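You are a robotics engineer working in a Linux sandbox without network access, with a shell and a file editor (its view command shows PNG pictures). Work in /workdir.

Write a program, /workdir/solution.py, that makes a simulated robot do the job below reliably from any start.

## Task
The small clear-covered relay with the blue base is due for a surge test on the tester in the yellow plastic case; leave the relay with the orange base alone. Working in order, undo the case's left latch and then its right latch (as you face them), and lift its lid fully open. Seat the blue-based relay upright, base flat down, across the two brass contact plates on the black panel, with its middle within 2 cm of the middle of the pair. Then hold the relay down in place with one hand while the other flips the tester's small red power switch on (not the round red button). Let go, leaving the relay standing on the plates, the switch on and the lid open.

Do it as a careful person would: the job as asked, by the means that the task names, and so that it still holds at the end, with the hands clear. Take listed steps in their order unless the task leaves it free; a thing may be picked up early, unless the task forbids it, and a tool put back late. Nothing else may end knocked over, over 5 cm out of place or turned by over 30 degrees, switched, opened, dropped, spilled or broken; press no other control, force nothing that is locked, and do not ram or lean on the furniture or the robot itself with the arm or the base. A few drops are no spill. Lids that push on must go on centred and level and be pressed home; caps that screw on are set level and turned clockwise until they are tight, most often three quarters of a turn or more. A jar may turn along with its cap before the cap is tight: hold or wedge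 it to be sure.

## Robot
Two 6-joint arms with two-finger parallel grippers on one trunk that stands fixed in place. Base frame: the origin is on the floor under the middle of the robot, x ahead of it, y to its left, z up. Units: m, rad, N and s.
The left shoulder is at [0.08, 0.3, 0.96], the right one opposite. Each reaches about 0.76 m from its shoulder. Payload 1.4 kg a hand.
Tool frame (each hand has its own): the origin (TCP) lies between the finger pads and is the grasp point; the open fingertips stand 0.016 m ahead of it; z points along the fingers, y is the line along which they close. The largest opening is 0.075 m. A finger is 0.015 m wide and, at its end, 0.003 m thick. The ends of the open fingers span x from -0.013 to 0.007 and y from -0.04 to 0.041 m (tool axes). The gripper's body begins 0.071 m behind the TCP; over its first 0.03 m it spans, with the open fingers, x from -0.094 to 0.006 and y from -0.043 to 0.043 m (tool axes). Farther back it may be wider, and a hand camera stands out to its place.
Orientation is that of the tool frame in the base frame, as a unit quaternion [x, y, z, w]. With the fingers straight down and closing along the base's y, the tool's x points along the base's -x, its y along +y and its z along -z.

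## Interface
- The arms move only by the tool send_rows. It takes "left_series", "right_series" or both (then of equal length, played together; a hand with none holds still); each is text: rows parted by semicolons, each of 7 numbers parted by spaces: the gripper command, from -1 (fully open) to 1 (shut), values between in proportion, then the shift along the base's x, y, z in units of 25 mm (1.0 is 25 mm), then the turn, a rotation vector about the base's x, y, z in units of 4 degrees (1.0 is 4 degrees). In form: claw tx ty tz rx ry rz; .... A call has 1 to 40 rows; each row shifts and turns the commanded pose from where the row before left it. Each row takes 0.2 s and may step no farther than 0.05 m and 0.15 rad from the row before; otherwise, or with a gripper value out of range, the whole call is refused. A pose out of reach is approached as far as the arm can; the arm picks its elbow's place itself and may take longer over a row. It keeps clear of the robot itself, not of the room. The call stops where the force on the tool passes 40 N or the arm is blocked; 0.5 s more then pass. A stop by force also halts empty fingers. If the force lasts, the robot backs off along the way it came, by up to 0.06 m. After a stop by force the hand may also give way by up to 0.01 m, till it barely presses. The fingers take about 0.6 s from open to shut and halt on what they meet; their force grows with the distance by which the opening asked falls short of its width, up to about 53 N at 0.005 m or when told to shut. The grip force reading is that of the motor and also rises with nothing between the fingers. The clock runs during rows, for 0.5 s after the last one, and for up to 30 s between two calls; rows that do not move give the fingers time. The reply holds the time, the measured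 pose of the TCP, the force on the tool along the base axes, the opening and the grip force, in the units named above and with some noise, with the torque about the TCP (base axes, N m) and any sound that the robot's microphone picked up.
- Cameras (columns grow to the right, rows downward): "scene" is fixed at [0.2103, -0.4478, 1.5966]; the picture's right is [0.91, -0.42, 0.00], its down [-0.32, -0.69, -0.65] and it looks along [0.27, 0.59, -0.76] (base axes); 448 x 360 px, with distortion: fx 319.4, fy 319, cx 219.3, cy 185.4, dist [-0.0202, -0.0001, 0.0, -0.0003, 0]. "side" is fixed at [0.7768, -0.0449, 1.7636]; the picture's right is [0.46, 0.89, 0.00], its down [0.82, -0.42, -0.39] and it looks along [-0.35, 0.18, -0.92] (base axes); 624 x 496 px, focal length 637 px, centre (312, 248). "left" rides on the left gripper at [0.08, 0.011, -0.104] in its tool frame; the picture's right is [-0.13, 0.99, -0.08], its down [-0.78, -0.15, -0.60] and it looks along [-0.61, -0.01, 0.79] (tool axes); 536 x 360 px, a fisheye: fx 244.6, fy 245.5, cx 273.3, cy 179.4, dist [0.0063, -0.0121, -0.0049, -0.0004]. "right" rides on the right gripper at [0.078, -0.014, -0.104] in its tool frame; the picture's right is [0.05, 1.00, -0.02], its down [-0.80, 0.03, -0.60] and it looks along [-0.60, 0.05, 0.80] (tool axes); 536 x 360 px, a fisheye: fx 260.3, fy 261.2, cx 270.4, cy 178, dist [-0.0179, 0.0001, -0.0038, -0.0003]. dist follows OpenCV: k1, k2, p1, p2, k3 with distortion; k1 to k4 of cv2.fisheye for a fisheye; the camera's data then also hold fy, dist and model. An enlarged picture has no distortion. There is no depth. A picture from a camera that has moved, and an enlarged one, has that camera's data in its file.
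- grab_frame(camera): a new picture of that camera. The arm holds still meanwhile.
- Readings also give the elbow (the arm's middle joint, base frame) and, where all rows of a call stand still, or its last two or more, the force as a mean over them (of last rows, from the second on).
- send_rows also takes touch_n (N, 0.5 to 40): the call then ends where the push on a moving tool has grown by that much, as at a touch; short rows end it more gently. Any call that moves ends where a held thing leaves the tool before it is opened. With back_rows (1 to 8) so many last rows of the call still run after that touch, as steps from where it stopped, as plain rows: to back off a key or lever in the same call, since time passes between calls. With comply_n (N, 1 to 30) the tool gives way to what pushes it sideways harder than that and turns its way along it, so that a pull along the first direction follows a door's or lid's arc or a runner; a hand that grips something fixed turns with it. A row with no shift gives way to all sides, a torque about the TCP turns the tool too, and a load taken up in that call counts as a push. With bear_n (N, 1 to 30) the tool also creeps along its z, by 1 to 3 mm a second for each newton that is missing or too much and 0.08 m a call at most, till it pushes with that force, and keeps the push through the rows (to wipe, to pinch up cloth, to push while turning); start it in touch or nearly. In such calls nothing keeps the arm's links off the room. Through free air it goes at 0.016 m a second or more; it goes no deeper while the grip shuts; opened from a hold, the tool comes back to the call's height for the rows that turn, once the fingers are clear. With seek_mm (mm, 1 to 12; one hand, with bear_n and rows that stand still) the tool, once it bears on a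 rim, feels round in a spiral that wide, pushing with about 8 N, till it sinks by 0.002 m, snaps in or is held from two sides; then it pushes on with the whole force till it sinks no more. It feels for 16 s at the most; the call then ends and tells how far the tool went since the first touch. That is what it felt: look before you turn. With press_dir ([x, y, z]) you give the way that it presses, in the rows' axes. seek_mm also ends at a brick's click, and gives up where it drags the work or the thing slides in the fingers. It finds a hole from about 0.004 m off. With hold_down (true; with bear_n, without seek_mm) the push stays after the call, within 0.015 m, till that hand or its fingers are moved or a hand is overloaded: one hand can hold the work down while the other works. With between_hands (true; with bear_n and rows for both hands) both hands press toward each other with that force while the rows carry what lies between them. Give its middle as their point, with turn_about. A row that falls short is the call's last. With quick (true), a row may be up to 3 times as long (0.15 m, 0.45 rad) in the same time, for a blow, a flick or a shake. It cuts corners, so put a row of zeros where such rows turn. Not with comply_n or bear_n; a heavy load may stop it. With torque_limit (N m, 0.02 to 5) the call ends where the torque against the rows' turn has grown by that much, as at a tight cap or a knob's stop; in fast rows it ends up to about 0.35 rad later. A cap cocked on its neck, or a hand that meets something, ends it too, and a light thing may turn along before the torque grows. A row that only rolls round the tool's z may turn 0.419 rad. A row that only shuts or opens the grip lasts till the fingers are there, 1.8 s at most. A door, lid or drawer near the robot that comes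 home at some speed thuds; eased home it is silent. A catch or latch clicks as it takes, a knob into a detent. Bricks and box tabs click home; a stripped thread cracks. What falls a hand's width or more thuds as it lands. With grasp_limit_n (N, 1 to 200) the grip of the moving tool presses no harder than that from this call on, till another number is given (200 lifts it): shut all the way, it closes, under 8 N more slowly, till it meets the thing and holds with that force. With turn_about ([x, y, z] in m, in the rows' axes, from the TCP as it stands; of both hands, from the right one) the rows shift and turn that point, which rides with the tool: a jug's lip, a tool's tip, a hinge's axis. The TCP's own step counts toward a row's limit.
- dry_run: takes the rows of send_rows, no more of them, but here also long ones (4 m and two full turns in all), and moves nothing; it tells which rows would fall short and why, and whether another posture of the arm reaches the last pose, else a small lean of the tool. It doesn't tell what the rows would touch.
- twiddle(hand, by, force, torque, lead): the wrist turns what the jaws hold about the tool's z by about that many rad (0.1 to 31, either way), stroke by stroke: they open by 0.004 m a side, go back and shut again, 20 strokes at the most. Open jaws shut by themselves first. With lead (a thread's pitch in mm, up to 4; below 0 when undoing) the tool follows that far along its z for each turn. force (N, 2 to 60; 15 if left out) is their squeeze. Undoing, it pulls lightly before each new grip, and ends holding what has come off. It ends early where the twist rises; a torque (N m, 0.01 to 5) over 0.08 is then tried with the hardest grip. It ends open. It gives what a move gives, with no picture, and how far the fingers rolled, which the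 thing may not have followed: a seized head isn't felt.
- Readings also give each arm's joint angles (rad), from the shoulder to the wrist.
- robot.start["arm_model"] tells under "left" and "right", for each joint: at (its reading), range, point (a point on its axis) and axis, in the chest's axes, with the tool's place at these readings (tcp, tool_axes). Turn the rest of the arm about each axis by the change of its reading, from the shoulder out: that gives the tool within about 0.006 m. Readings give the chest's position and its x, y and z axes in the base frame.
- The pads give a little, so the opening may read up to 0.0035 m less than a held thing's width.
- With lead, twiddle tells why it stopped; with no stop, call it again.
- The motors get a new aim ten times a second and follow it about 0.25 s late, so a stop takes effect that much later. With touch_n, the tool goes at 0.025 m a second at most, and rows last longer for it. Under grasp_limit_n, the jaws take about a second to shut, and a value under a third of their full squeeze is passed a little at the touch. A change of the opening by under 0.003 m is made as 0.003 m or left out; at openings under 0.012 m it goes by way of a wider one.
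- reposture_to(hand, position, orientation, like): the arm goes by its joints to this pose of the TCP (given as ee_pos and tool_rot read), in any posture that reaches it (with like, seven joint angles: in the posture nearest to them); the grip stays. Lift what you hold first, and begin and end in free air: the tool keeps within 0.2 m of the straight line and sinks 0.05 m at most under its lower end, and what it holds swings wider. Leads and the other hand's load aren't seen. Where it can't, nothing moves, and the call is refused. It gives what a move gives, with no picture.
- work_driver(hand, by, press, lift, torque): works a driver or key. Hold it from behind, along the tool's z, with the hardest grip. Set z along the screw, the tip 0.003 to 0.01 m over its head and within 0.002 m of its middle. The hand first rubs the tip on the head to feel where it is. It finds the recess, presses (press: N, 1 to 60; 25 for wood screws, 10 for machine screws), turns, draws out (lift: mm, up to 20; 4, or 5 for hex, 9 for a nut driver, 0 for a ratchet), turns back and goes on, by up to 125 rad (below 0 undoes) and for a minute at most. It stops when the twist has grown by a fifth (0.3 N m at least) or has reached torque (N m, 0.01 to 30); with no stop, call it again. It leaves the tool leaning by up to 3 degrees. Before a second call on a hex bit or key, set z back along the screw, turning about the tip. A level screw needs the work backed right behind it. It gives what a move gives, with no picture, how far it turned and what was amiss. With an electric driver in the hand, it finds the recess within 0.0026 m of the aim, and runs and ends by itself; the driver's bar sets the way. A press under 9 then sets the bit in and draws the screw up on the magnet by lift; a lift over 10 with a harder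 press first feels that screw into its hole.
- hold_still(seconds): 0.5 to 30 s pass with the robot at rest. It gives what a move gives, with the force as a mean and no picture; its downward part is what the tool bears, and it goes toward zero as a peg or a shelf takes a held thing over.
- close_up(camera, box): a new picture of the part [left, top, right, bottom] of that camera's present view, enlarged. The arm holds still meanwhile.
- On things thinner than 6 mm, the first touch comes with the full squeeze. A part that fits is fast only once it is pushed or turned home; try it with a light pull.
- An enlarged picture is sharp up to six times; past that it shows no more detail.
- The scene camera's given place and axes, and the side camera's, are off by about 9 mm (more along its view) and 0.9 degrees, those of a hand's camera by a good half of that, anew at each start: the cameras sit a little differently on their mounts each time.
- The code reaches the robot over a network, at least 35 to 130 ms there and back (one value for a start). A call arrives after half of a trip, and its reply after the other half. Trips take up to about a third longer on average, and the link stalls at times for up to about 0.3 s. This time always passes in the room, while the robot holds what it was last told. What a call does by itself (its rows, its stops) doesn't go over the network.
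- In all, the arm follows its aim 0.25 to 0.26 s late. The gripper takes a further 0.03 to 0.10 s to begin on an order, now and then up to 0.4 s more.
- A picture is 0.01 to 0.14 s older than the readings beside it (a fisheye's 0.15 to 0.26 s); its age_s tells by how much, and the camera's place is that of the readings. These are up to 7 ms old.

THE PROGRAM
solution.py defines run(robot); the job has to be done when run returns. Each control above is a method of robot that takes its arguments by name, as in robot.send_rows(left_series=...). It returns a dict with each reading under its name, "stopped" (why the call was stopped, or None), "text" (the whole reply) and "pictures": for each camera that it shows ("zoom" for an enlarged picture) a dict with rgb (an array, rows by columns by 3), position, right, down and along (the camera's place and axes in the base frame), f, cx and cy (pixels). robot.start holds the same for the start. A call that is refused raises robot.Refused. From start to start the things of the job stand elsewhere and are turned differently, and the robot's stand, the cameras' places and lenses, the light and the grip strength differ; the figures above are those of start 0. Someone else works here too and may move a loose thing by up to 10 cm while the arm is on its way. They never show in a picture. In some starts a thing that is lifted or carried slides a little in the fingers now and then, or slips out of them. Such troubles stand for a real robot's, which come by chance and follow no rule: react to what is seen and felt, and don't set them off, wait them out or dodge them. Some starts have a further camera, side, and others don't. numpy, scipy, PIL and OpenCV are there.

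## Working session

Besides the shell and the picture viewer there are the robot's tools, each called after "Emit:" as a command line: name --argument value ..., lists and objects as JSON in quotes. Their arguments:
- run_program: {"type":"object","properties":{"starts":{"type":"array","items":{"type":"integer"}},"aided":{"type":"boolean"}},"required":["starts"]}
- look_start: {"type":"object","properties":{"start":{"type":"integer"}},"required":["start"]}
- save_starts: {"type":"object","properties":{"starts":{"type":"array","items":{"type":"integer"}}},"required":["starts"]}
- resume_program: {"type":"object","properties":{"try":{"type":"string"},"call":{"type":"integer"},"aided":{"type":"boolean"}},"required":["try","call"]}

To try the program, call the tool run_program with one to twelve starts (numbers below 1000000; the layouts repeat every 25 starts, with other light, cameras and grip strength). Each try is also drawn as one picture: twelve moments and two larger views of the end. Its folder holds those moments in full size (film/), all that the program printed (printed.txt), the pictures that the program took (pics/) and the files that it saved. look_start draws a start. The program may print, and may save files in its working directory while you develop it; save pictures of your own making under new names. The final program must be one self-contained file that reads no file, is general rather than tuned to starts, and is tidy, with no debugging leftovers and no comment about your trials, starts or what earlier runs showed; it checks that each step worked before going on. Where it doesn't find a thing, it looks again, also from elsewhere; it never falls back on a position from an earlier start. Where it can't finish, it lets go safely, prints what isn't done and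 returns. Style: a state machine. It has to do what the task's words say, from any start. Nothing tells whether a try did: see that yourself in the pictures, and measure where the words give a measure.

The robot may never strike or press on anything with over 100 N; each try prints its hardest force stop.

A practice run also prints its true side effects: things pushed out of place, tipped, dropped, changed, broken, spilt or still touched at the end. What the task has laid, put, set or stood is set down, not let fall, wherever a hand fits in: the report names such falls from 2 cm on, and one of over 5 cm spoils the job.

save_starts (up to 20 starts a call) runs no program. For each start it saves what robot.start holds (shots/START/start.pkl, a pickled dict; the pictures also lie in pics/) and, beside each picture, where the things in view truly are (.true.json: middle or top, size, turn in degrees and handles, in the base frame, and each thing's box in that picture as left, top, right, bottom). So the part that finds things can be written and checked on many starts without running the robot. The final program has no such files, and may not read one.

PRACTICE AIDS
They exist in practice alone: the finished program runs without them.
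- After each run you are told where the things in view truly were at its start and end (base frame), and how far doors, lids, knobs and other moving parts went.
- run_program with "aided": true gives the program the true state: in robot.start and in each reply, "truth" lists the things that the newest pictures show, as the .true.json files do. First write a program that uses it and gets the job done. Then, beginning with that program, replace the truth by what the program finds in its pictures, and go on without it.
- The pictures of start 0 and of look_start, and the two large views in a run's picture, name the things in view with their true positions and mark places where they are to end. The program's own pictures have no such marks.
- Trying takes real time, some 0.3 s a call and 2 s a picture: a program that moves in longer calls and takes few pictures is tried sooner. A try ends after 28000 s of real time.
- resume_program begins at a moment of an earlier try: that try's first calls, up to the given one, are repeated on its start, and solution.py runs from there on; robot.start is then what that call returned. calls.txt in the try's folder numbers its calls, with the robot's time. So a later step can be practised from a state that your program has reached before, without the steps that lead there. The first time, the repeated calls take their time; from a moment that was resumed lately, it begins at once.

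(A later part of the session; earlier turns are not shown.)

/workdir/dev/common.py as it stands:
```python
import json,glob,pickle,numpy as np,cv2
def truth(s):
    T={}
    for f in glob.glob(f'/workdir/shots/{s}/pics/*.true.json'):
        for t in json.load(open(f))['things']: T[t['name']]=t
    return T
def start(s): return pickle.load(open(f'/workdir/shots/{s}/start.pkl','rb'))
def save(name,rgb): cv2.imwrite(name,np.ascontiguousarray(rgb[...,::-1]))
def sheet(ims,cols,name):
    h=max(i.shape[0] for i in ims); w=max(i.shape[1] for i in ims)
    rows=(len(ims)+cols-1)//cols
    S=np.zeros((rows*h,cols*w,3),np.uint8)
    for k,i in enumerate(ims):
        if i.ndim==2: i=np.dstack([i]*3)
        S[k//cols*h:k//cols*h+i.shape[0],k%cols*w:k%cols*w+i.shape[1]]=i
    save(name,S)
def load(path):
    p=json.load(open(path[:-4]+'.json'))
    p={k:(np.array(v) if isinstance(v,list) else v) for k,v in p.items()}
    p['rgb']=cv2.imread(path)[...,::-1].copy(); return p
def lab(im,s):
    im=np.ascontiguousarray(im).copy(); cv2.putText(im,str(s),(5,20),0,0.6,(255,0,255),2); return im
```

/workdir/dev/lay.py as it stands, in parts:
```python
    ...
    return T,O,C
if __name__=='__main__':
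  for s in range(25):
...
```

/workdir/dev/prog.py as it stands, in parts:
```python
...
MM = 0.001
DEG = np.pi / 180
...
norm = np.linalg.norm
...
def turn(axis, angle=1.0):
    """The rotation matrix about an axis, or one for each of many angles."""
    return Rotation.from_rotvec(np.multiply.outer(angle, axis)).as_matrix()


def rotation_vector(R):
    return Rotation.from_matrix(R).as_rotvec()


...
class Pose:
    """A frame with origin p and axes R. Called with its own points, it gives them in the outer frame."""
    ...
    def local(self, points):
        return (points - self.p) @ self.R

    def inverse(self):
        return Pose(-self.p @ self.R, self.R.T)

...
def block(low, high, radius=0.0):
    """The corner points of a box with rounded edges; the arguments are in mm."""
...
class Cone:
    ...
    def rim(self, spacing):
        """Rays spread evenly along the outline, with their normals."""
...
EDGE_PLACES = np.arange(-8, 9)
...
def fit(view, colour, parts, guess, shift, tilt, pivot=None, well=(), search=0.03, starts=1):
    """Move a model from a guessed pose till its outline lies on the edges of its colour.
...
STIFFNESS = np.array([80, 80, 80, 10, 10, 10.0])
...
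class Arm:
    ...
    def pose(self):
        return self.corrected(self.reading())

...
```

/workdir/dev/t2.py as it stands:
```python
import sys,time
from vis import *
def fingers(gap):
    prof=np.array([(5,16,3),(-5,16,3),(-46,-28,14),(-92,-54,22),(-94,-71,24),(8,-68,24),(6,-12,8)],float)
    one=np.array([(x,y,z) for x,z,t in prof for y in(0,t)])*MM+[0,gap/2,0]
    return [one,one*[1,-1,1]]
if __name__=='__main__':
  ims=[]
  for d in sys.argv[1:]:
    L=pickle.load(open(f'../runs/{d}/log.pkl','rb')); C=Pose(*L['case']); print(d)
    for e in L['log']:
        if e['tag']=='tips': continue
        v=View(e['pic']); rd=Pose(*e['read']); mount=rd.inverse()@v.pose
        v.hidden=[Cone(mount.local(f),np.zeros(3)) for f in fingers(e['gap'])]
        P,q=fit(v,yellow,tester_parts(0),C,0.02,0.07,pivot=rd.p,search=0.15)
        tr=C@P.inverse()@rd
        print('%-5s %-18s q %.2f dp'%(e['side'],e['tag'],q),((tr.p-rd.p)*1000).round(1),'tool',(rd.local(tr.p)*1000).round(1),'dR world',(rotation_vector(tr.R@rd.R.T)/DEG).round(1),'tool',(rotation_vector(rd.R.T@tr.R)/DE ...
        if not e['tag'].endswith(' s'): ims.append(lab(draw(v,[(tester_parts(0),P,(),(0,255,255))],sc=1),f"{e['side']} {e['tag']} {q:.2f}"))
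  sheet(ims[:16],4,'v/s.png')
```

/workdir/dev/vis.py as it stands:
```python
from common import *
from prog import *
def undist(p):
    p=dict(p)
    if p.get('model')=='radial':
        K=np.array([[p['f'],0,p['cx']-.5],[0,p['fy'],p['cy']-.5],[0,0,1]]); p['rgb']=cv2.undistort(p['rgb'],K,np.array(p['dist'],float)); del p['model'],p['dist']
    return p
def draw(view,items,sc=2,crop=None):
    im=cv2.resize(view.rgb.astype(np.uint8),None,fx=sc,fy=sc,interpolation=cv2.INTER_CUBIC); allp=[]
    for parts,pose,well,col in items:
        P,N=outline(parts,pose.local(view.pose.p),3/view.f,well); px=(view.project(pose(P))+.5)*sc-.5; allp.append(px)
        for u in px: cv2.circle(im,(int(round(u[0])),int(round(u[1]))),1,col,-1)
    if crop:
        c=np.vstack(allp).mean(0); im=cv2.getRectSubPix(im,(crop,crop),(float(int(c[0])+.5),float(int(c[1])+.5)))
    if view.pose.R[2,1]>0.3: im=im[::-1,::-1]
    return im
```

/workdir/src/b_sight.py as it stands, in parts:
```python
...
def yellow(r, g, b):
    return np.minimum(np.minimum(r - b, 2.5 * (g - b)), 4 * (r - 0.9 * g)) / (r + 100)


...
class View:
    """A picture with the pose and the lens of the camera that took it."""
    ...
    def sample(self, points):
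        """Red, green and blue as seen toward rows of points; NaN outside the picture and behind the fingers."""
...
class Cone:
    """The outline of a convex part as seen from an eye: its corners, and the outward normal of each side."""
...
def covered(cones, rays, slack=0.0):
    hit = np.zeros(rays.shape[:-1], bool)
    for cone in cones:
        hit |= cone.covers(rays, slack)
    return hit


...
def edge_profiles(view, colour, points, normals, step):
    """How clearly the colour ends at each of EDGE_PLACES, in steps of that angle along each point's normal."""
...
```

View /workdir/dev/v/z.png

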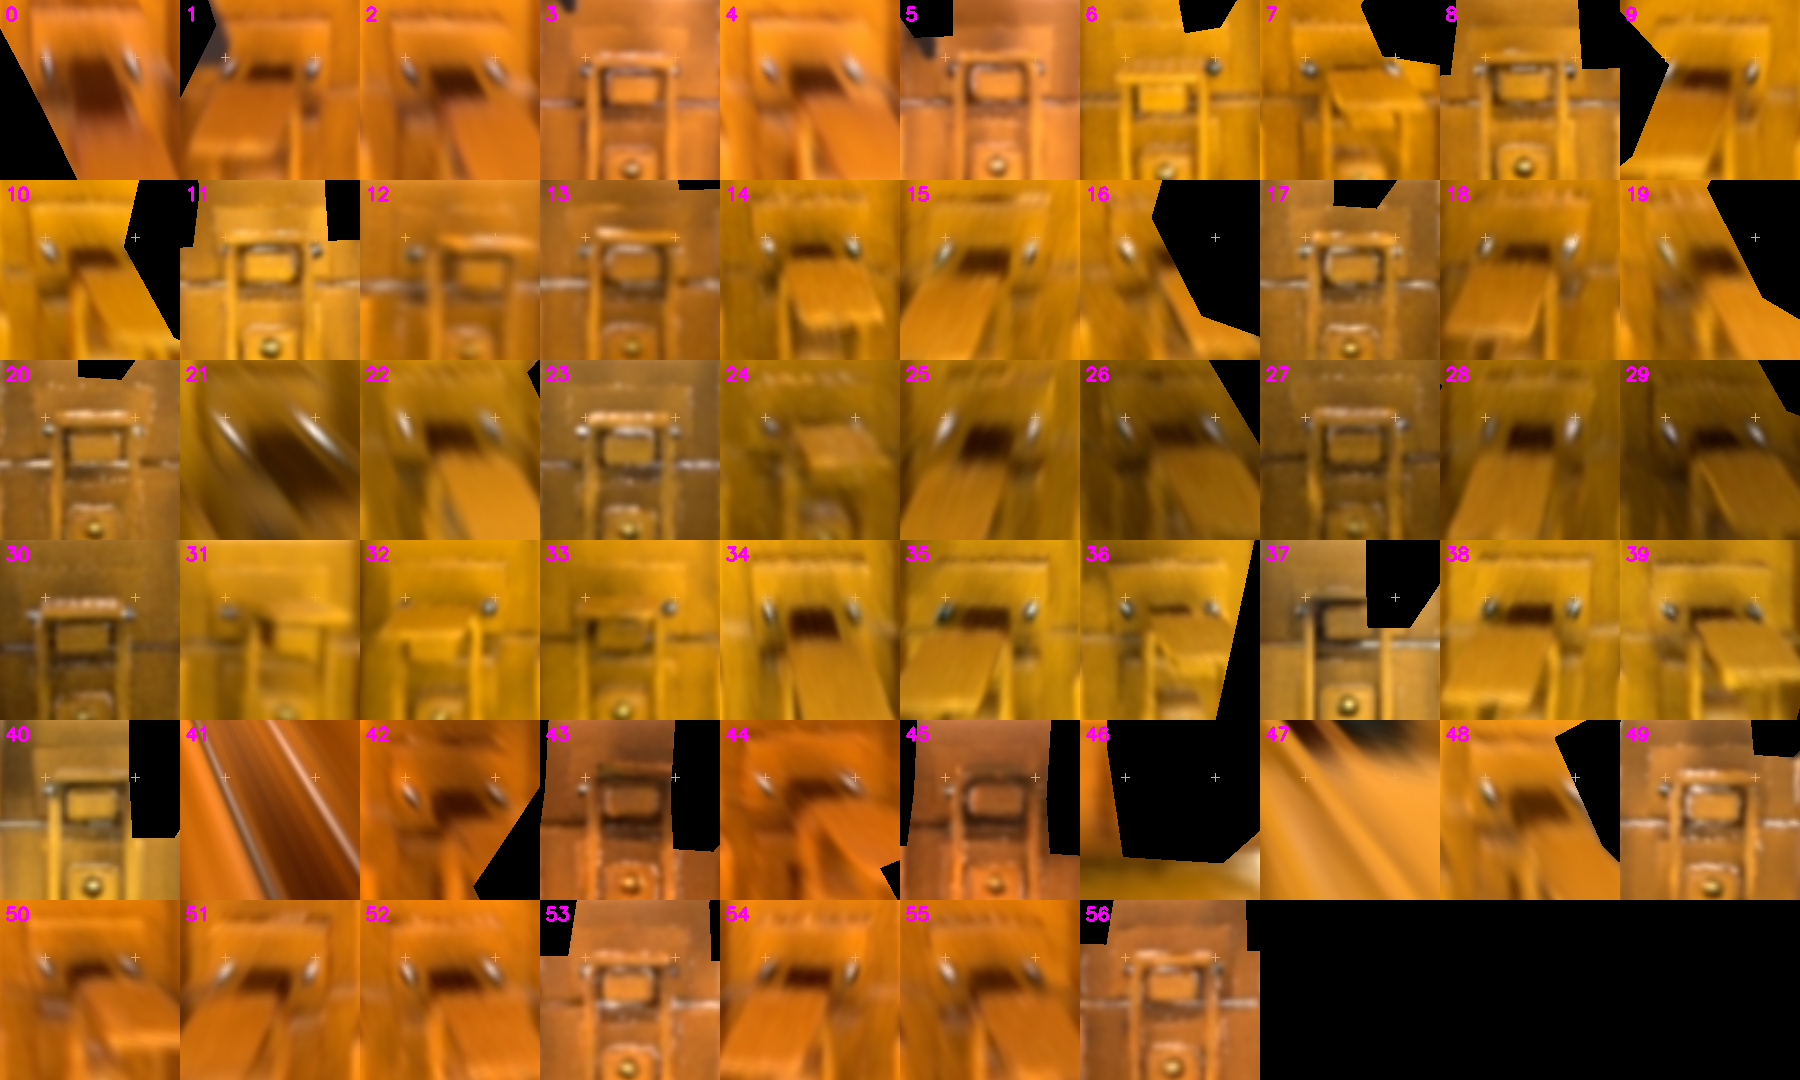

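```bash
cd /workdir/dev && cat > t5.py <<'EOF'
from vis import *
from t2 import fingers
def grey(r,g,b): return 0.45-yellow(r,g,b)
ims=[]
for d in sorted(glob.glob('../runs/01[78]_*')):
    L=pickle.load(open(f'{d}/log.pkl','rb'))
    for e in L['log']:
        if e['tag'] not in('tips','survey'): continue
        v=View(e['pic']); rd=Pose(*e['read']); v.pose=rd.inverse()@v.pose
        P,q=fit(v,grey,fingers(e['gap']),Pose(),0.005,0.005,search=0.07,starts=3)
        print(d[-2:],e['side'][0],e['gap'],'%.2f'%q,(P.p*1000).round(1),end='\n' if e['gap']<0.01 else ' | ')
        if e['tag']=='tips' and not 0.01<e['gap']<0.05: ims.append(draw(v,[(fingers(e['gap']),P,(),(0,255,255))],sc=2 if e['gap']>0.01 else 0.75))
S=[np.hstack([cv2.resize(a,(1072,400)),cv2.resize(b,(300,400))]) for a,b in zip(ims[::2],ims[1::2])]
sheet([S[0],S[3],S[4]],1,'v/s.png')
EOF
python3 t5.py
```

```text
t0 l 0.0749 0.26 [12.6 -1.2 -7. ] | t0 l 0.0749 0.34 [12.6 -1.2 -8.1] | t0 l 0.04 0.32 [12.4 -1.2 -8.4] | t0 l 0.0 0.11 [ 3.6 -3.2  1.6]
t0 r 0.0749 0.26 [-2.9 -1.1  1.4] | t0 r 0.0749 0.39 [-2.7 -1.3  1.2] | t0 r 0.04 0.31 [-2.7 -1.5  0.1] | t0 r 0.0 0.11 [-4.5 -0.8 -2.7]
t3 l 0.075 0.26 [-1.   5.5  2.5] | t3 l 0.075 0.31 [-1.1  5.7  1.7] | t3 l 0.04 0.24 [-2.1  5.5  1.9] | t3 l 0.0 0.12 [-4.   5.4 -2.1]
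t3 r 0.075 0.25 [-6.1 -7.9 -1.6] | t3 r 0.075 0.28 [-6.8 -7.8 -0.9] | t3 r 0.04 0.32 [-7.  -7.7  0. ] | t3 r 0.0 0.10 [-7.8 -7.4 -5.4]
18 l 0.0749 0.37 [0.  3.6 1.5] | 18 l 0.0749 0.33 [0.1 4.1 0.2] | 18 l 0.0401 0.28 [-0.9  3.8  1. ] | 18 l 0.0 0.11 [-3.1  3.8 -2. ]
18 r 0.0749 0.34 [-0.8 -5.9  1.1] | 18 r 0.0749 0.32 [-0.8 -5.7 -0.4] | 18 r 0.0401 0.31 [-1.6 -5.6 -0.1] | 18 r 0.0 0.09 [-4.4 -5.2 -2.3]
20 l 0.0751 0.37 [-0.  -3.9  0.4] | 20 l 0.0751 0.41 [-1.  -3.8 -0.5] | 20 l 0.0401 0.34 [-1.5 -3.8 -0.6] | 20 l 0.0 0.11 [-3.7 -4.1 -2.5]
20 r 0.0751 0.31 [ 1.1  0.2 -3.6] | 20 r 0.0751 0.37 [ 0.6  0.3 -5.7] | 20 r 0.0401 0.37 [ 0.3  0.2 -5.9] | 20 r 0.0 0.12 [-5.2  1.5 -3.3]
t6 l 0.0749 0.30 [-4.5  3.1 -0.9] | t6 l 0.0749 0.35 [-5.6  3.5 -0.2] | t6 l 0.04 0.32 [-5.8  3.6 -0.5] | t6 l 0.0 0.10 [-7.2  3.1 -5. ]
t6 r 0.0749 0.26 [ 1.9 -0.6 -4.2] | t6 r 0.0749 0.39 [-0.5 -0.4 -3.2] | t6 r 0.04 0.35 [-0.6 -0.6 -4.6] | t6 r 0.0 0.11 [-4.8  0.2 -3.1]
t9 l 0.0751 0.35 [ 2.6 -4.1  1.4] | t9 l 0.0751 0.38 [ 2.5 -3.9 -0.1] | t9 l 0.0401 0.35 [ 2.2 -3.7  0.7] | t9 l 0.0 0.12 [-0.7 -4.5 -0.8]
t9 r 0.0751 0.34 [ 1.6  2.5 -0.4] | t9 r 0.0751 0.37 [ 1.2  2.7 -1.5] | t9 r 0.0401 0.36 [ 0.9  2.7 -1.9] | t9 r 0.0 0.13 [-2.4  3.  -1.7]
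```

View /workdir/dev/v/s.png

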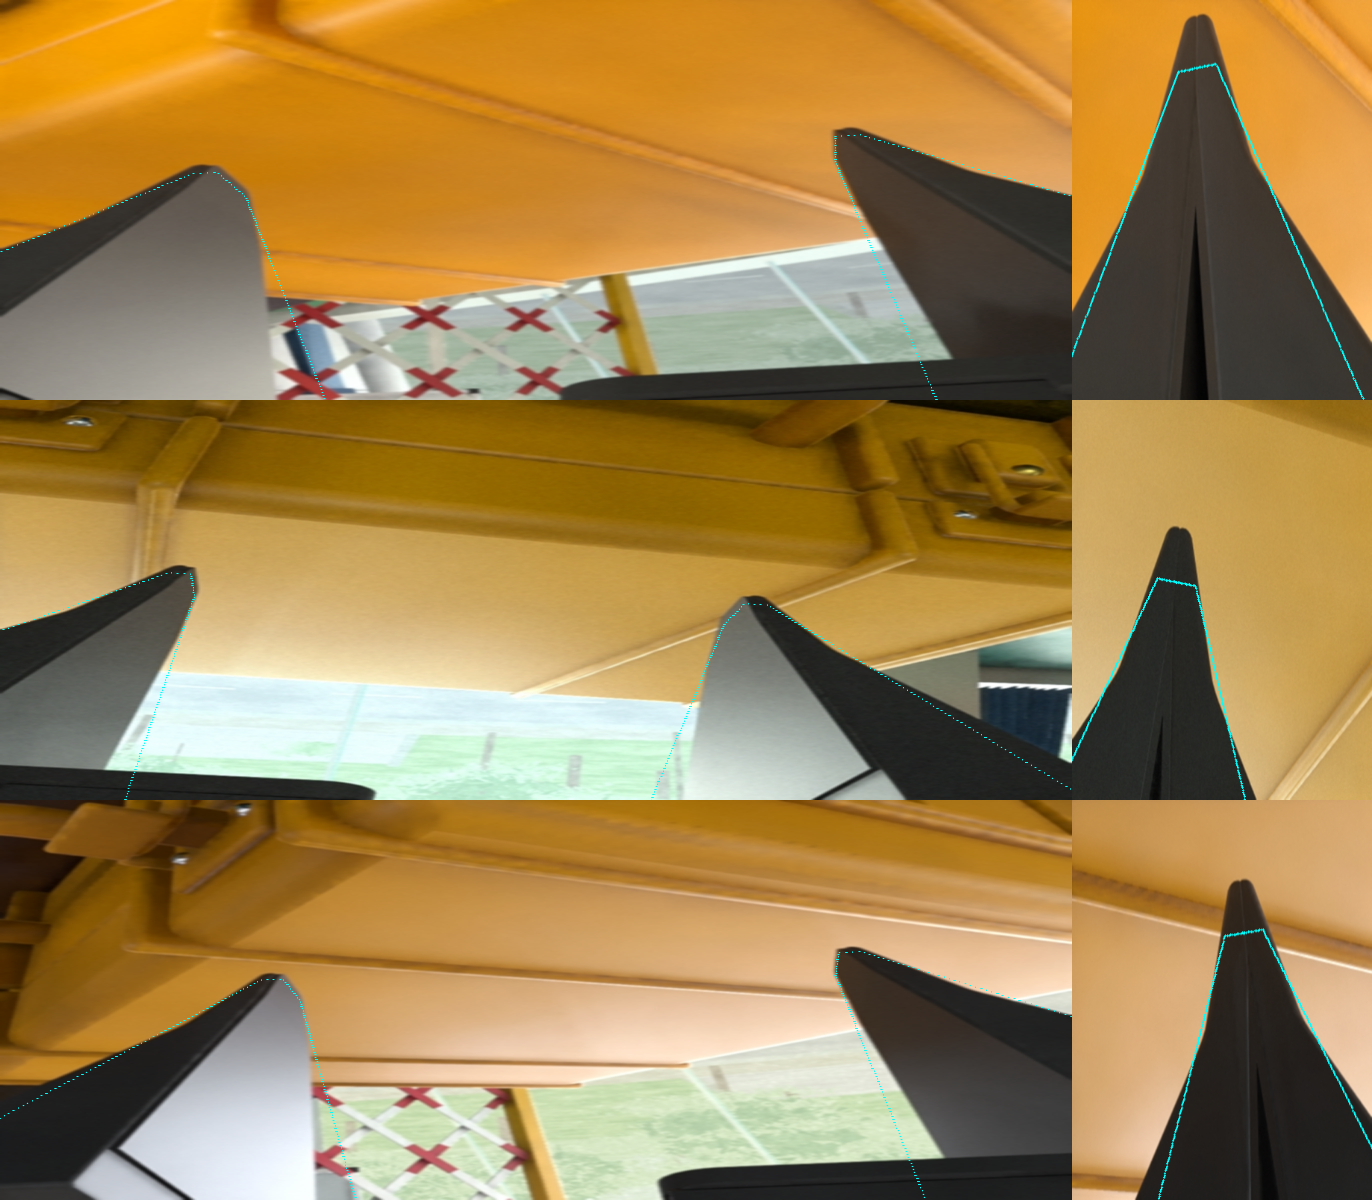

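```bash
cd /workdir/dev && cat > ba2.py <<'EOF'
from vis import *
def grey(r,g,b): return 0.4-yellow(r,g,b)
def bundle(V,model,th,sig,colour,shift,tilt,search,its=6,prior=False,well=lambda t:()):
    keys=list(th); th0=dict(th); th=dict(th)
    for it in range(its):
        H=np.diag([1/sig.get(k,3)**2 for k in keys]); g=H@np.array([th0[k]-th[k] for k in keys]); res=[]
        for item in V:
            v,P,arg=item[:3]; M=model(th,arg); Wl=list(well(th)); Md=[model({**th,k:th[k]+0.1},arg)+list(well({**th,k:th[k]+0.1})) for k in keys]
            P,q=fit(v,colour,M,P,shift,tilt,search=search,well=Wl); item[1]=P; eye=P.local(v.pose.p)
            cones=[Cone(m,eye) for m in M]; wc=[Cone(m,eye) for m in Wl]; A=[];B=[];r=[];w=[]
            for i,c in enumerate(cones+wc):
                rays,n=c.rim(3/v.f); sg=1 if i<len(M) else -1
                f=~covered([o for o in cones if o is not c],rays,-1e-5) if sg>0 else covered([o for o in wc if o is not c],rays); rays,n=rays[f],n[f]
                if not len(n): continue
                pts=rays+eye; E=np.nan_to_num(edge_profiles(v,colour,P(pts),sg*n@P.R.T,1/v.f))*np.exp(-EDGE_PLACES**2/2/(4 if it<its/2 else 2)**2); k=v.f/norm(rays,axis=1)[:,None]
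                h0=(n@(M+Wl)[i].T).max(1); A.append(np.array([((n@m[i].T).max(1)-h0)/0.1 for m in Md]).T*k); B.append(np.c_[n,np.cross(pts,n)]*k); r.append(sg*(E@EDGE_PLACES)/(E.sum(1)+1e-9)); w.append(0.2*E.max(1))
            A,B,r,w=np.vstack(A),np.vstack(B),np.hstack(r),np.hstack(w); S=np.linalg.inv(B.T*w@B+np.diag(np.r_[np.broadcast_to(shift,3),np.broadcast_to(tilt,3)].clip(1e-5)**-2)); AB=A.T*w@B
            H+=A.T*w@A-AB@S@AB.T; g+=A.T*w@r-AB@S@(B.T*w@r); res.append((q,np.median(abs(r[w>0.05]))))
        for k,x in zip(keys,np.linalg.solve(H,g)): th[k]+=x
        print(np.mean(res,0).round(3),end=' ')
    print({k:(round(float(th[k]),1),round(float(s),1)) for k,s in zip(keys,np.sqrt(np.diag(np.linalg.inv(H))))}); return th
def model(t,gap):
    globals().update(t); one=np.array([(x,y,z) for x,z,k in[(xa,16,t0),(xb,16,t0),(xc,-12,t1),(xd,-12,t1)] for y in(y0,k)])*MM+[0,gap/2,0]
    return [one,one*[1,-1,1]]
if __name__=='__main__':
  th=dict(xa=5,xb=-5,t0=1.5,xc=6,xd=-30,t1=7,y0=0); V=[]
  for d in sorted(glob.glob('../runs/01[78]_*')):
    L=pickle.load(open(f'{d}/log.pkl','rb'))
    for e in L['log']:
        if e['tag'] not in('tips','survey'): continue
        v=View(e['pic']); rd=Pose(*e['read']); v.pose=rd.inverse()@v.pose
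        V.append([v,fit(v,grey,model(th,e['gap']),Pose(),0.008,0.005,search=0.1,starts=3)[0],e['gap'],d[-2:]+e['side'][0]])
  th=bundle(V,model,th,{'xa':0.1},grey,0.005,0.005,0.02)
  for v,P,gap,n in V:
    P,q=fit(v,grey,model(th,gap),Pose(),0.008,0.005,search=0.1,starts=3); print(n,'%.2f'%q,(P.p*1000).round(1),end='\n' if gap<0.01 else ' | ')
EOF
python3 ba2.py
```

```text
[0.439 0.965] [0.443 0.889] [0.445 0.847] [0.446 0.618] [0.437 0.616] [0.429 0.622] {'xa': (5.4, 0.1), 'xb': (-5.0, 3.0), 't0': (1.2, 0.0), 'xc': (9.3, 0.1), 'xd': (-24.5, 0.3), 't1': (6.0, 0.0), 'y0': (-0.5, 0.0)}
t0l 0.52 [13.  -0.8 -7.2] | t0l 0.41 [12.9 -0.8 -7.1] | t0l 0.40 [14.3 -0.8 -8.4] | t0l 0.16 [ 8.6 -2.   4.1]
t0r 0.43 [-1.6 -1.8  0.6] | t0r 0.35 [-2.1 -1.5  1.3] | t0r 0.32 [-0.4 -1.9 -0.3] | t0r 0.28 [-2.9 -1.6  4.9]
t3l 0.44 [-0.9  6.1  1.6] | t3l 0.31 [-0.8  6.1  1.9] | t3l 0.25 [ 0.8  5.6 -0.2] | t3l 0.25 [-1.4  5.6  4.4]
t3r 0.59 [-5.8 -8.1  1.3] | t3r 0.49 [-6.1 -8.   1.5] | t3r 0.45 [-4.7 -7.7 -0.2] | t3r 0.26 [-5.3 -7.7  1.4]
18l 0.52 [0.4 3.8 0.3] | 18l 0.41 [1.2 4.3 0.5] | 18l 0.33 [ 2.4  4.  -0.6] | 18l 0.22 [-0.3  3.9  4.4]
18r 0.56 [-0.7 -6.1  0.2] | 18r 0.45 [-0.7 -5.9  0.4] | 18r 0.42 [ 0.4 -5.7 -0.9] | 18r 0.21 [-0.7 -5.6  2.3]
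20l 0.57 [-0.1 -3.8 -0.2] | 20l 0.49 [-0.3 -3.8  0.3] | 20l 0.44 [ 1.2 -3.6 -1.2] | 20l 0.25 [ 0.1 -3.6  1.5]
20r 0.58 [ 1.5 -0.1 -3.6] | 20r 0.48 [ 1.1  0.  -4.2] | 20r 0.47 [ 2.5 -0.2 -5.5] | 20r 0.25 [-1.4  0.5  1.3]
t6l 0.61 [-4.8  3.4  1.2] | t6l 0.49 [-5.1  3.5  1.3] | t6l 0.28 [-3.4  3.7 -0.5] | t6l 0.28 [-5.1  3.1  2.7]
t6r 0.55 [ 0.3 -0.8 -2.3] | t6r 0.43 [ 0.3 -0.7 -2.9] | t6r 0.44 [ 1.7 -0.9 -4.8] | t6r 0.30 [-0.2 -0.7 -0.5]
t9l 0.59 [ 2.9 -3.6  1.6] | t9l 0.50 [ 2.7 -3.6  1.8] | t9l 0.48 [ 4.3 -3.4  0.4] | t9l 0.24 [ 2.4 -3.8  4.8]
t9r 0.59 [ 2.2  2.5 -1.2] | t9r 0.50 [ 1.9  2.7 -1. ] | t9r 0.48 [ 3.5  2.4 -1.9] | t9r 0.31 [2.3 2.2 0.9]
```

```bash
cd /workdir/dev && cat > t6.py <<'EOF'
from vis import *
np.set_printoptions(suppress=True,linewidth=200)
for d in sorted(glob.glob('../runs/01[78]_*')):
    L=pickle.load(open(f'{d}/log.pkl','rb'))
    for side in('left','right'):
        D=np.array([(a-b)*STIFFNESS for s,a,b in L['fr'] if s==side]); print(d[-2:],side[0],len(D),'min',D.min(0).round(2),'max',D.max(0).round(2))
from ba2 import bundle
out=pickle.load(open('t4.pkl','rb')); ims=[]; V=[]
for d,e,P,q,v,C in out:
    T=pickle.load(open(f'{d}/log.pkl','rb'))['T']['24 volt relay']; v.pose=C@P.inverse()@v.pose
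    R=Pose(T['centre'],turn(Z,T['yaw']*DEG))
    if q>0.78 and np.isfinite(v.sample(R(block((-20,-20,-29),(20,20,29)))[None])).all():
        M=[block((-18,-18,-25),(18,18,-17),1)]
        F,s=fit(v,blue,M,R,[0.01,0.01,0],0.3*Z,search=0.06,starts=3); V.append([v,F,None])
        ims.append(lab(draw(v,[(M,F,(),(0,255,255)),([block((-16.5,-16.5,-17),(16.5,16.5,29),1)],F,(),(255,0,255))],sc=2200*norm(R.p-v.pose.p)/v.f,crop=230),'%.2f %d %d'%(s,norm(F.p-R.p)*1000,rotation_vector(F.R@R.R.T)[2]/DEG)))
sheet(ims,8,'v/s.png')
EOF
python3 t6.py
```

```text
t0 l 9 min [-0.45 -1.06 -1.02 -0.14 -0.14 -0.1 ] max [0.38 1.46 1.09 0.02 0.06 0.1 ]
t0 r 9 min [-0.48 -0.24 -3.61 -0.19 -0.07 -0.07] max [0.32 2.77 2.06 0.24 0.04 0.12]
t3 l 2 min [-0.15  1.33 -1.34 -0.13 -0.09 -0.07] max [-0.07  1.43 -0.82  0.03  0.03 -0.01]
t3 r 11 min [-0.6  -0.78 -2.12 -0.14 -0.08 -0.1 ] max [0.38 1.86 0.87 0.1  0.07 0.11]
18 l 4 min [-0.36 -1.24 -0.86 -0.11 -0.12 -0.03] max [0.36 1.15 0.96 0.05 0.01 0.03]
18 r 11 min [-0.47 -0.38 -2.11 -0.16 -0.09 -0.08] max [0.28 1.76 1.54 0.22 0.07 0.05]
20 l 4 min [-6.12  0.34 -0.22 -0.94 -1.62 -0.08] max [-0.03  7.56  1.92 -0.08  0.01  7.41]
20 r 11 min [-0.58 -0.95 -1.3  -0.23 -0.12 -0.2 ] max [-0.08  1.39  1.06  0.06  0.02  0.05]
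t6 l 7 min [-0.36 -0.94 -0.63 -0.12 -0.12 -0.09] max [0.6  1.17 0.95 0.05 0.16 0.07]
t6 r 1 min [ 0.22  0.93 -0.07 -0.11 -0.06 -0.03] max [ 0.22  0.93 -0.07 -0.11 -0.06 -0.03]
t9 l 4 min [-0.35  0.43 -0.49 -0.11 -0.14 -0.01] max [0.26 0.92 1.33 0.07 0.03 0.1 ]
t9 r 11 min [-0.5  -1.49 -0.17 -0.15 -0.09 -0.13] max [0.3  0.77 1.22 0.01 0.04 0.11]
```

View /workdir/dev/v/s.png

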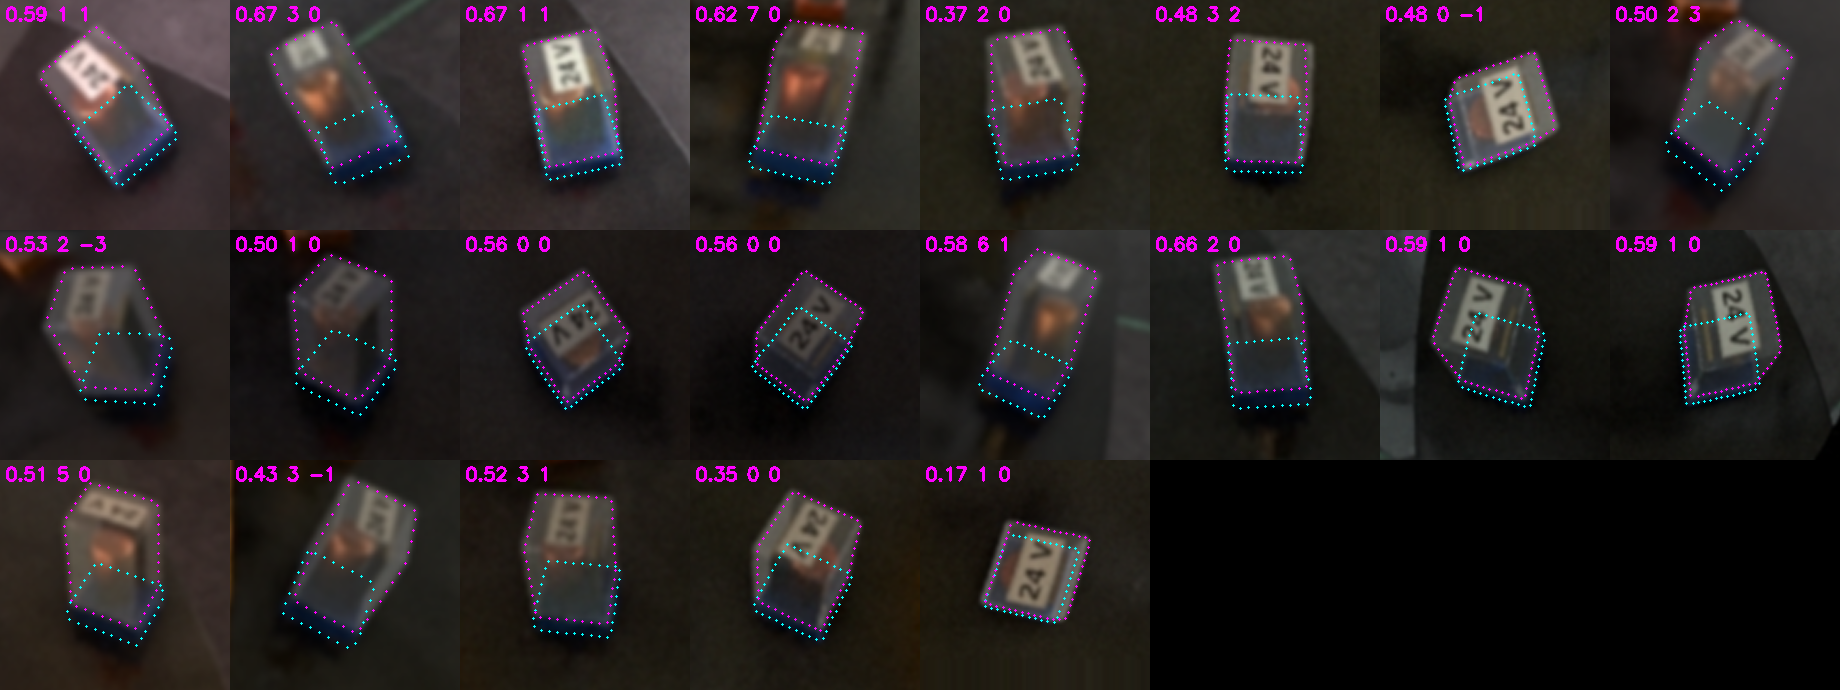

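```bash
cd /workdir/dev && sed -n 10,24p ../runs/018_start20/calls.txt | cut -c1-300; ls ../runs/018_start20; python3 -c "
from vis import *
np.set_printoptions(suppress=True,linewidth=200)
L=pickle.load(open('../runs/018_start20/log.pkl','rb'))
for s,a,b in L['fr']:
    if s=='left': print(a.round(2),b.round(2))
L=pickle.load(open('../runs/017_start0/log.pkl','rb'))
for s,a,b in L['fr']:
    if s=='right': print(b.round(2),((a-b)*STIFFNESS).round(2))
"
```

```text
10 13.8 s send_rows
11 13.8 s close_up
12 18.0 s send_rows
13 18.1 s grab_frame
14 18.9 s send_rows
15 19.6 s send_rows
16 19.7 s grab_frame
17 21.9 s send_rows
18 21.9 s grab_frame
19 27.3 s send_rows
20 29.3 s send_rows
21 29.4 s grab_frame
22 30.6 s send_rows
23 30.6 s close_up
24 32.0 s send_rows
calls.txt
film
film.png
log.pkl
pics
printed.txt
solution.py
[-0.94  1.01  0.73  0.7   0.01  0.01] [-0.93  1.01  0.71  0.72  0.    0.  ]
[-0.96  0.96  1.01  0.43 -0.3  -1.88] [-0.96  0.95  1.    0.45 -0.29 -1.88]
[-0.96  0.97  1.02  0.41 -0.3  -1.89] [-0.96  0.96  1.02  0.42 -0.29 -1.88]
[-1.09  1.07  0.88  0.38 -0.58 -0.47] [-1.01  0.97  0.88  0.47 -0.41 -1.21]
[ 0.61  0.82  1.04  0.58 -0.03 -0.04] [-0.07  0.87 -0.34 -0.03  0.    0.09]
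[0.86 1.   0.85 0.53 0.24 1.81] [ 0.18  0.65  0.69 -0.19  0.02  0.09]
[0.86 1.01 0.86 0.52 0.24 1.82] [ 0.32  0.59  0.6  -0.14  0.04  0.03]
[0.99 1.07 0.79 0.42 0.51 0.41] [ 0.21  0.6   1.08 -0.15  0.03 -0.07]
[ 0.73  1.02  0.72  0.86  0.31 -1.1 ] [-0.27  1.77 -2.38  0.2  -0.04 -0.03]
[ 0.73  1.03  0.71  0.86  0.31 -1.1 ] [-0.48  2.77 -3.61  0.24 -0.07 -0.06]
[0.53 1.01 0.66 1.04 0.08 1.73] [-0.22  0.84 -0.2  -0.02 -0.02  0.07]
[0.52 1.03 0.63 1.05 0.08 1.73] [-0.15 -0.24  2.06 -0.17 -0.02  0.12]
[ 0.64  0.64  1.59 -0.04  0.25  0.18] [ 0.27  1.16  0.61 -0.12 -0.01 -0.05]
```

```bash
cd /workdir && cat > dev/x2.py <<'EOF'

_run=run
def run(robot):
    class P:
        start=robot.start; Refused=robot.Refused
        @property
        def _n(s): return robot._n
        def __getattr__(s,k):
            def f(**kw):
                r=getattr(robot,k)(**kw)
                if robot._n in(17,19): print(robot._n,list(kw.values())[0].count(';')+1,r['text'][:1500])
                if robot._n==17: print(kw)
                if robot._n==19: raise StopIteration
                return r
            return f
    try: _run(P())
    except StopIteration: pass
EOF
cat runs/018_start20/solution.py dev/x2.py > solution.py
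```

```text
(no output)
```

Emit:
run_program --starts '[20]' --aided true

```text
start 20: the program ran to its end; ended at 23 s after 18 calls; force stops 0; side effects: none; picture: runs/019_start20/film.png
truly, at the start (base frame, m): surge counter tester left latch middle [0.488, -0.265, 0.856], turned to 0.0 degrees (shut 0.0, open 168.0); surge counter tester right latch middle [0.417, -0.45, 0.856], turned to 0.0 degrees (shut 0.0, open 168.0); surge counter tester lid middle [0.567, -0.402, 0.882], turned to -0.0 degrees (shut 0.0, open 105.0); 24 volt relay middle [0.286, -0.376, 0.779], turned 64.0 degrees; flat black case right latch middle [0.585, 0.379, 0.874], turned to 0.0 degrees (shut 0.0, open 168.0); surge counter tester middle [0.547, -0.394, 0.8], turned -111.0 degrees; 110 volt relay middle [0.3, -0.583, 0.779], turned -175.0 degrees; flat black case handle middle [0.6, 0.563, 0.791], turned to -0.0 degrees (shut 0.0, open 90.0); deep black case left handle middle [0.409, -0.676, 0.854], turned to -0.0 degrees (shut 0.0, open 90.0)
truly, at the end (base frame, m): surge counter tester left latch middle [0.488, -0.265, 0.856], turned to 0.0 degrees (shut 0.0, open 168.0); surge counter tester right latch middle [0.417, -0.45, 0.856], turned to 0.0 degrees (shut 0.0, open 168.0); surge counter tester lid middle [0.567, -0.402, 0.882], turned to -0.0 degrees (shut 0.0, open 105.0); 24 volt relay middle [0.286, -0.376, 0.779], turned 64.0 degrees; surge counter tester middle [0.547, -0.394, 0.8], turned -111.0 degrees; 110 volt relay middle [0.3, -0.583, 0.779], turned -175.0 degrees; deep black case left handle middle [0.409, -0.676, 0.854], turned to -0.0 degrees (shut 0.0, open 90.0)
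truly, parts that move: surge counter tester left latch turns from 0 (shut) to 168 (open) degrees: 0 at the start, 0 to 0 on the way, 0 at the end; surge counter tester right latch turns from 0 (shut) to 168 (open) degrees: 0 at the start, 0 to 0 on the way, 0 at the end; surge counter tester lid turns from 0 (shut) to 105 (open) degrees: -0 at the start, -0 to -0 on the way, -0 at the end; flat black case right latch turns from 0 (shut) to 168 (open) degrees: 0 at the start, 0 to 0 on the way, 0 at the end; flat black case handle turns from 0 (shut) to 90 (open) degrees: -0 at the start, -0 to -0 on the way, -0 at the end; deep black case left handle turns from 0 (shut) to 90 (open) degrees: -0 at the start, -0 to -0 on the way, -0 at the end
17 1 t: 20.4
left_ee_pos: [0.4439, -0.2378, 0.8969]
left_tool_rot: [-0.458, 0.802, -0.333, 0.188]
left_force: [-4.9, 7.5, 0.8]
left_wrist_torque: [-0.04, -0.07, -0.03]
left_opening: 0.0
left_gripper_force: 44.4
left_joint angles: [0.963, 0.963, 0.0, 1.014, 0.426, 1.868, 1.885]
left_elbow: [0.1949, 0.106, 1.111]
right_ee_pos: [0.3435, -0.3016, 1.0408]
right_tool_rot: [0.0, 0.966, -0.002, 0.259]
right_force: [2.1, -0.4, 2.3]
right_wrist_torque: [-0.06, 0.0, 0.02]
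right_opening: 0.0751
right_gripper_force: 0.0
right_joint angles: [-0.002, -0.248, 0.0, 1.84, 1.026, 1.574, -0.003]
right_elbow: [0.015, -0.3002, 1.2159]
left joints allow a turn about the tool's z of: [1.047, -0.175]
chest position: [-0.0001, 0.0001, 0.96]
chest axes: [[1.0, 0.0, 0.0], [0.0, 1.0, 0.0], [0.0, 0.0, 1.0]]
{'left_series': '1.00000 -0.00166 0.00692 -0.06419 0.05313 0.01941 -0.01902'}
left left -90 [ 0.1  0.2 -1.5] 17
19 15 t: 22.7
left_ee_pos: [0.4307, -0.2411, 0.9199]
left_tool_rot: [-0.163, 0.888, -0.262, 0.341]
left_force: [-4.5, 9.2, -0.7]
left_wrist_torque: [-0.08, 0.01, -0.01]
left_opening: 0.0401
left_gripper_force: 0.1
left_joint angles: [1.014, 0.972, 0.0, 0.88, 0.478, 1.983, 1.197]
left_elbow: [0.186, 0.0981, 1.109]
left hand out of reach, approached as far as the arm can: row 8 (row 8: the arm would meet the other arm; short by 0.003 m and 0.07 rad)
right_ee_pos: [0.3435, -0.3016, 1.0408]
right_tool_rot: [0.0, 0.966, -0.002, 0.259]
right_force: [1.2, -0.1, 1.3]
right_wrist_torque: [-0.01, -0.01, 0.04]
right_opening: 0.0751
right_gripper_force: 0.1
right_joint angles: [-0.002, -0.248, 0.0, 1.84, 1.026, 1.574, -0.003]
right_elbow: [0.015, -0.3002, 1.2159]
left joints allow a turn about the tool's z of: [0.0, -0.873]
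chest position: [-0.0001, 0.0001, 0.96]
chest axes: [[1.0, 0.0, 0.0], [0.0, 1.0, 0.0], [0.0, 0.0, 1.0]]
```

```bash
cd /workdir && head -c 2300 runs/019_start20/printed.txt
```

```text
17 1 t: 20.4
left_ee_pos: [0.4439, -0.2378, 0.8969]
left_tool_rot: [-0.458, 0.802, -0.333, 0.188]
left_force: [-4.9, 7.5, 0.8]
left_wrist_torque: [-0.04, -0.07, -0.03]
left_opening: 0.0
left_gripper_force: 44.4
left_joint angles: [0.963, 0.963, 0.0, 1.014, 0.426, 1.868, 1.885]
left_elbow: [0.1949, 0.106, 1.111]
right_ee_pos: [0.3435, -0.3016, 1.0408]
right_tool_rot: [0.0, 0.966, -0.002, 0.259]
right_force: [2.1, -0.4, 2.3]
right_wrist_torque: [-0.06, 0.0, 0.02]
right_opening: 0.0751
right_gripper_force: 0.0
right_joint angles: [-0.002, -0.248, 0.0, 1.84, 1.026, 1.574, -0.003]
right_elbow: [0.015, -0.3002, 1.2159]
left joints allow a turn about the tool's z of: [1.047, -0.175]
chest position: [-0.0001, 0.0001, 0.96]
chest axes: [[1.0, 0.0, 0.0], [0.0, 1.0, 0.0], [0.0, 0.0, 1.0]]
{'left_series': '1.00000 -0.00166 0.00692 -0.06419 0.05313 0.01941 -0.01902'}
left left -90 [ 0.1  0.2 -1.5] 17
19 15 t: 22.7
left_ee_pos: [0.4307, -0.2411, 0.9199]
left_tool_rot: [-0.163, 0.888, -0.262, 0.341]
left_force: [-4.5, 9.2, -0.7]
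left_wrist_torque: [-0.08, 0.01, -0.01]
left_opening: 0.0401
left_gripper_force: 0.1
left_joint angles: [1.014, 0.972, 0.0, 0.88, 0.478, 1.983, 1.197]
left_elbow: [0.186, 0.0981, 1.109]
left hand out of reach, approached as far as the arm can: row 8 (row 8: the arm would meet the other arm; short by 0.003 m and 0.07 rad)
right_ee_pos: [0.3435, -0.3016, 1.0408]
right_tool_rot: [0.0, 0.966, -0.002, 0.259]
right_force: [1.2, -0.1, 1.3]
right_wrist_torque: [-0.01, -0.01, 0.04]
right_opening: 0.0751
right_gripper_force: 0.1
right_joint angles: [-0.002, -0.248, 0.0, 1.84, 1.026, 1.574, -0.003]
right_elbow: [0.015, -0.3002, 1.2159]
left joints allow a turn about the tool's z of: [0.0, -0.873]
chest position: [-0.0001, 0.0001, 0.96]
chest axes: [[1.0, 0.0, 0.0], [0.0, 1.0, 0.0], [0.0, 0.0, 1.0]]
```

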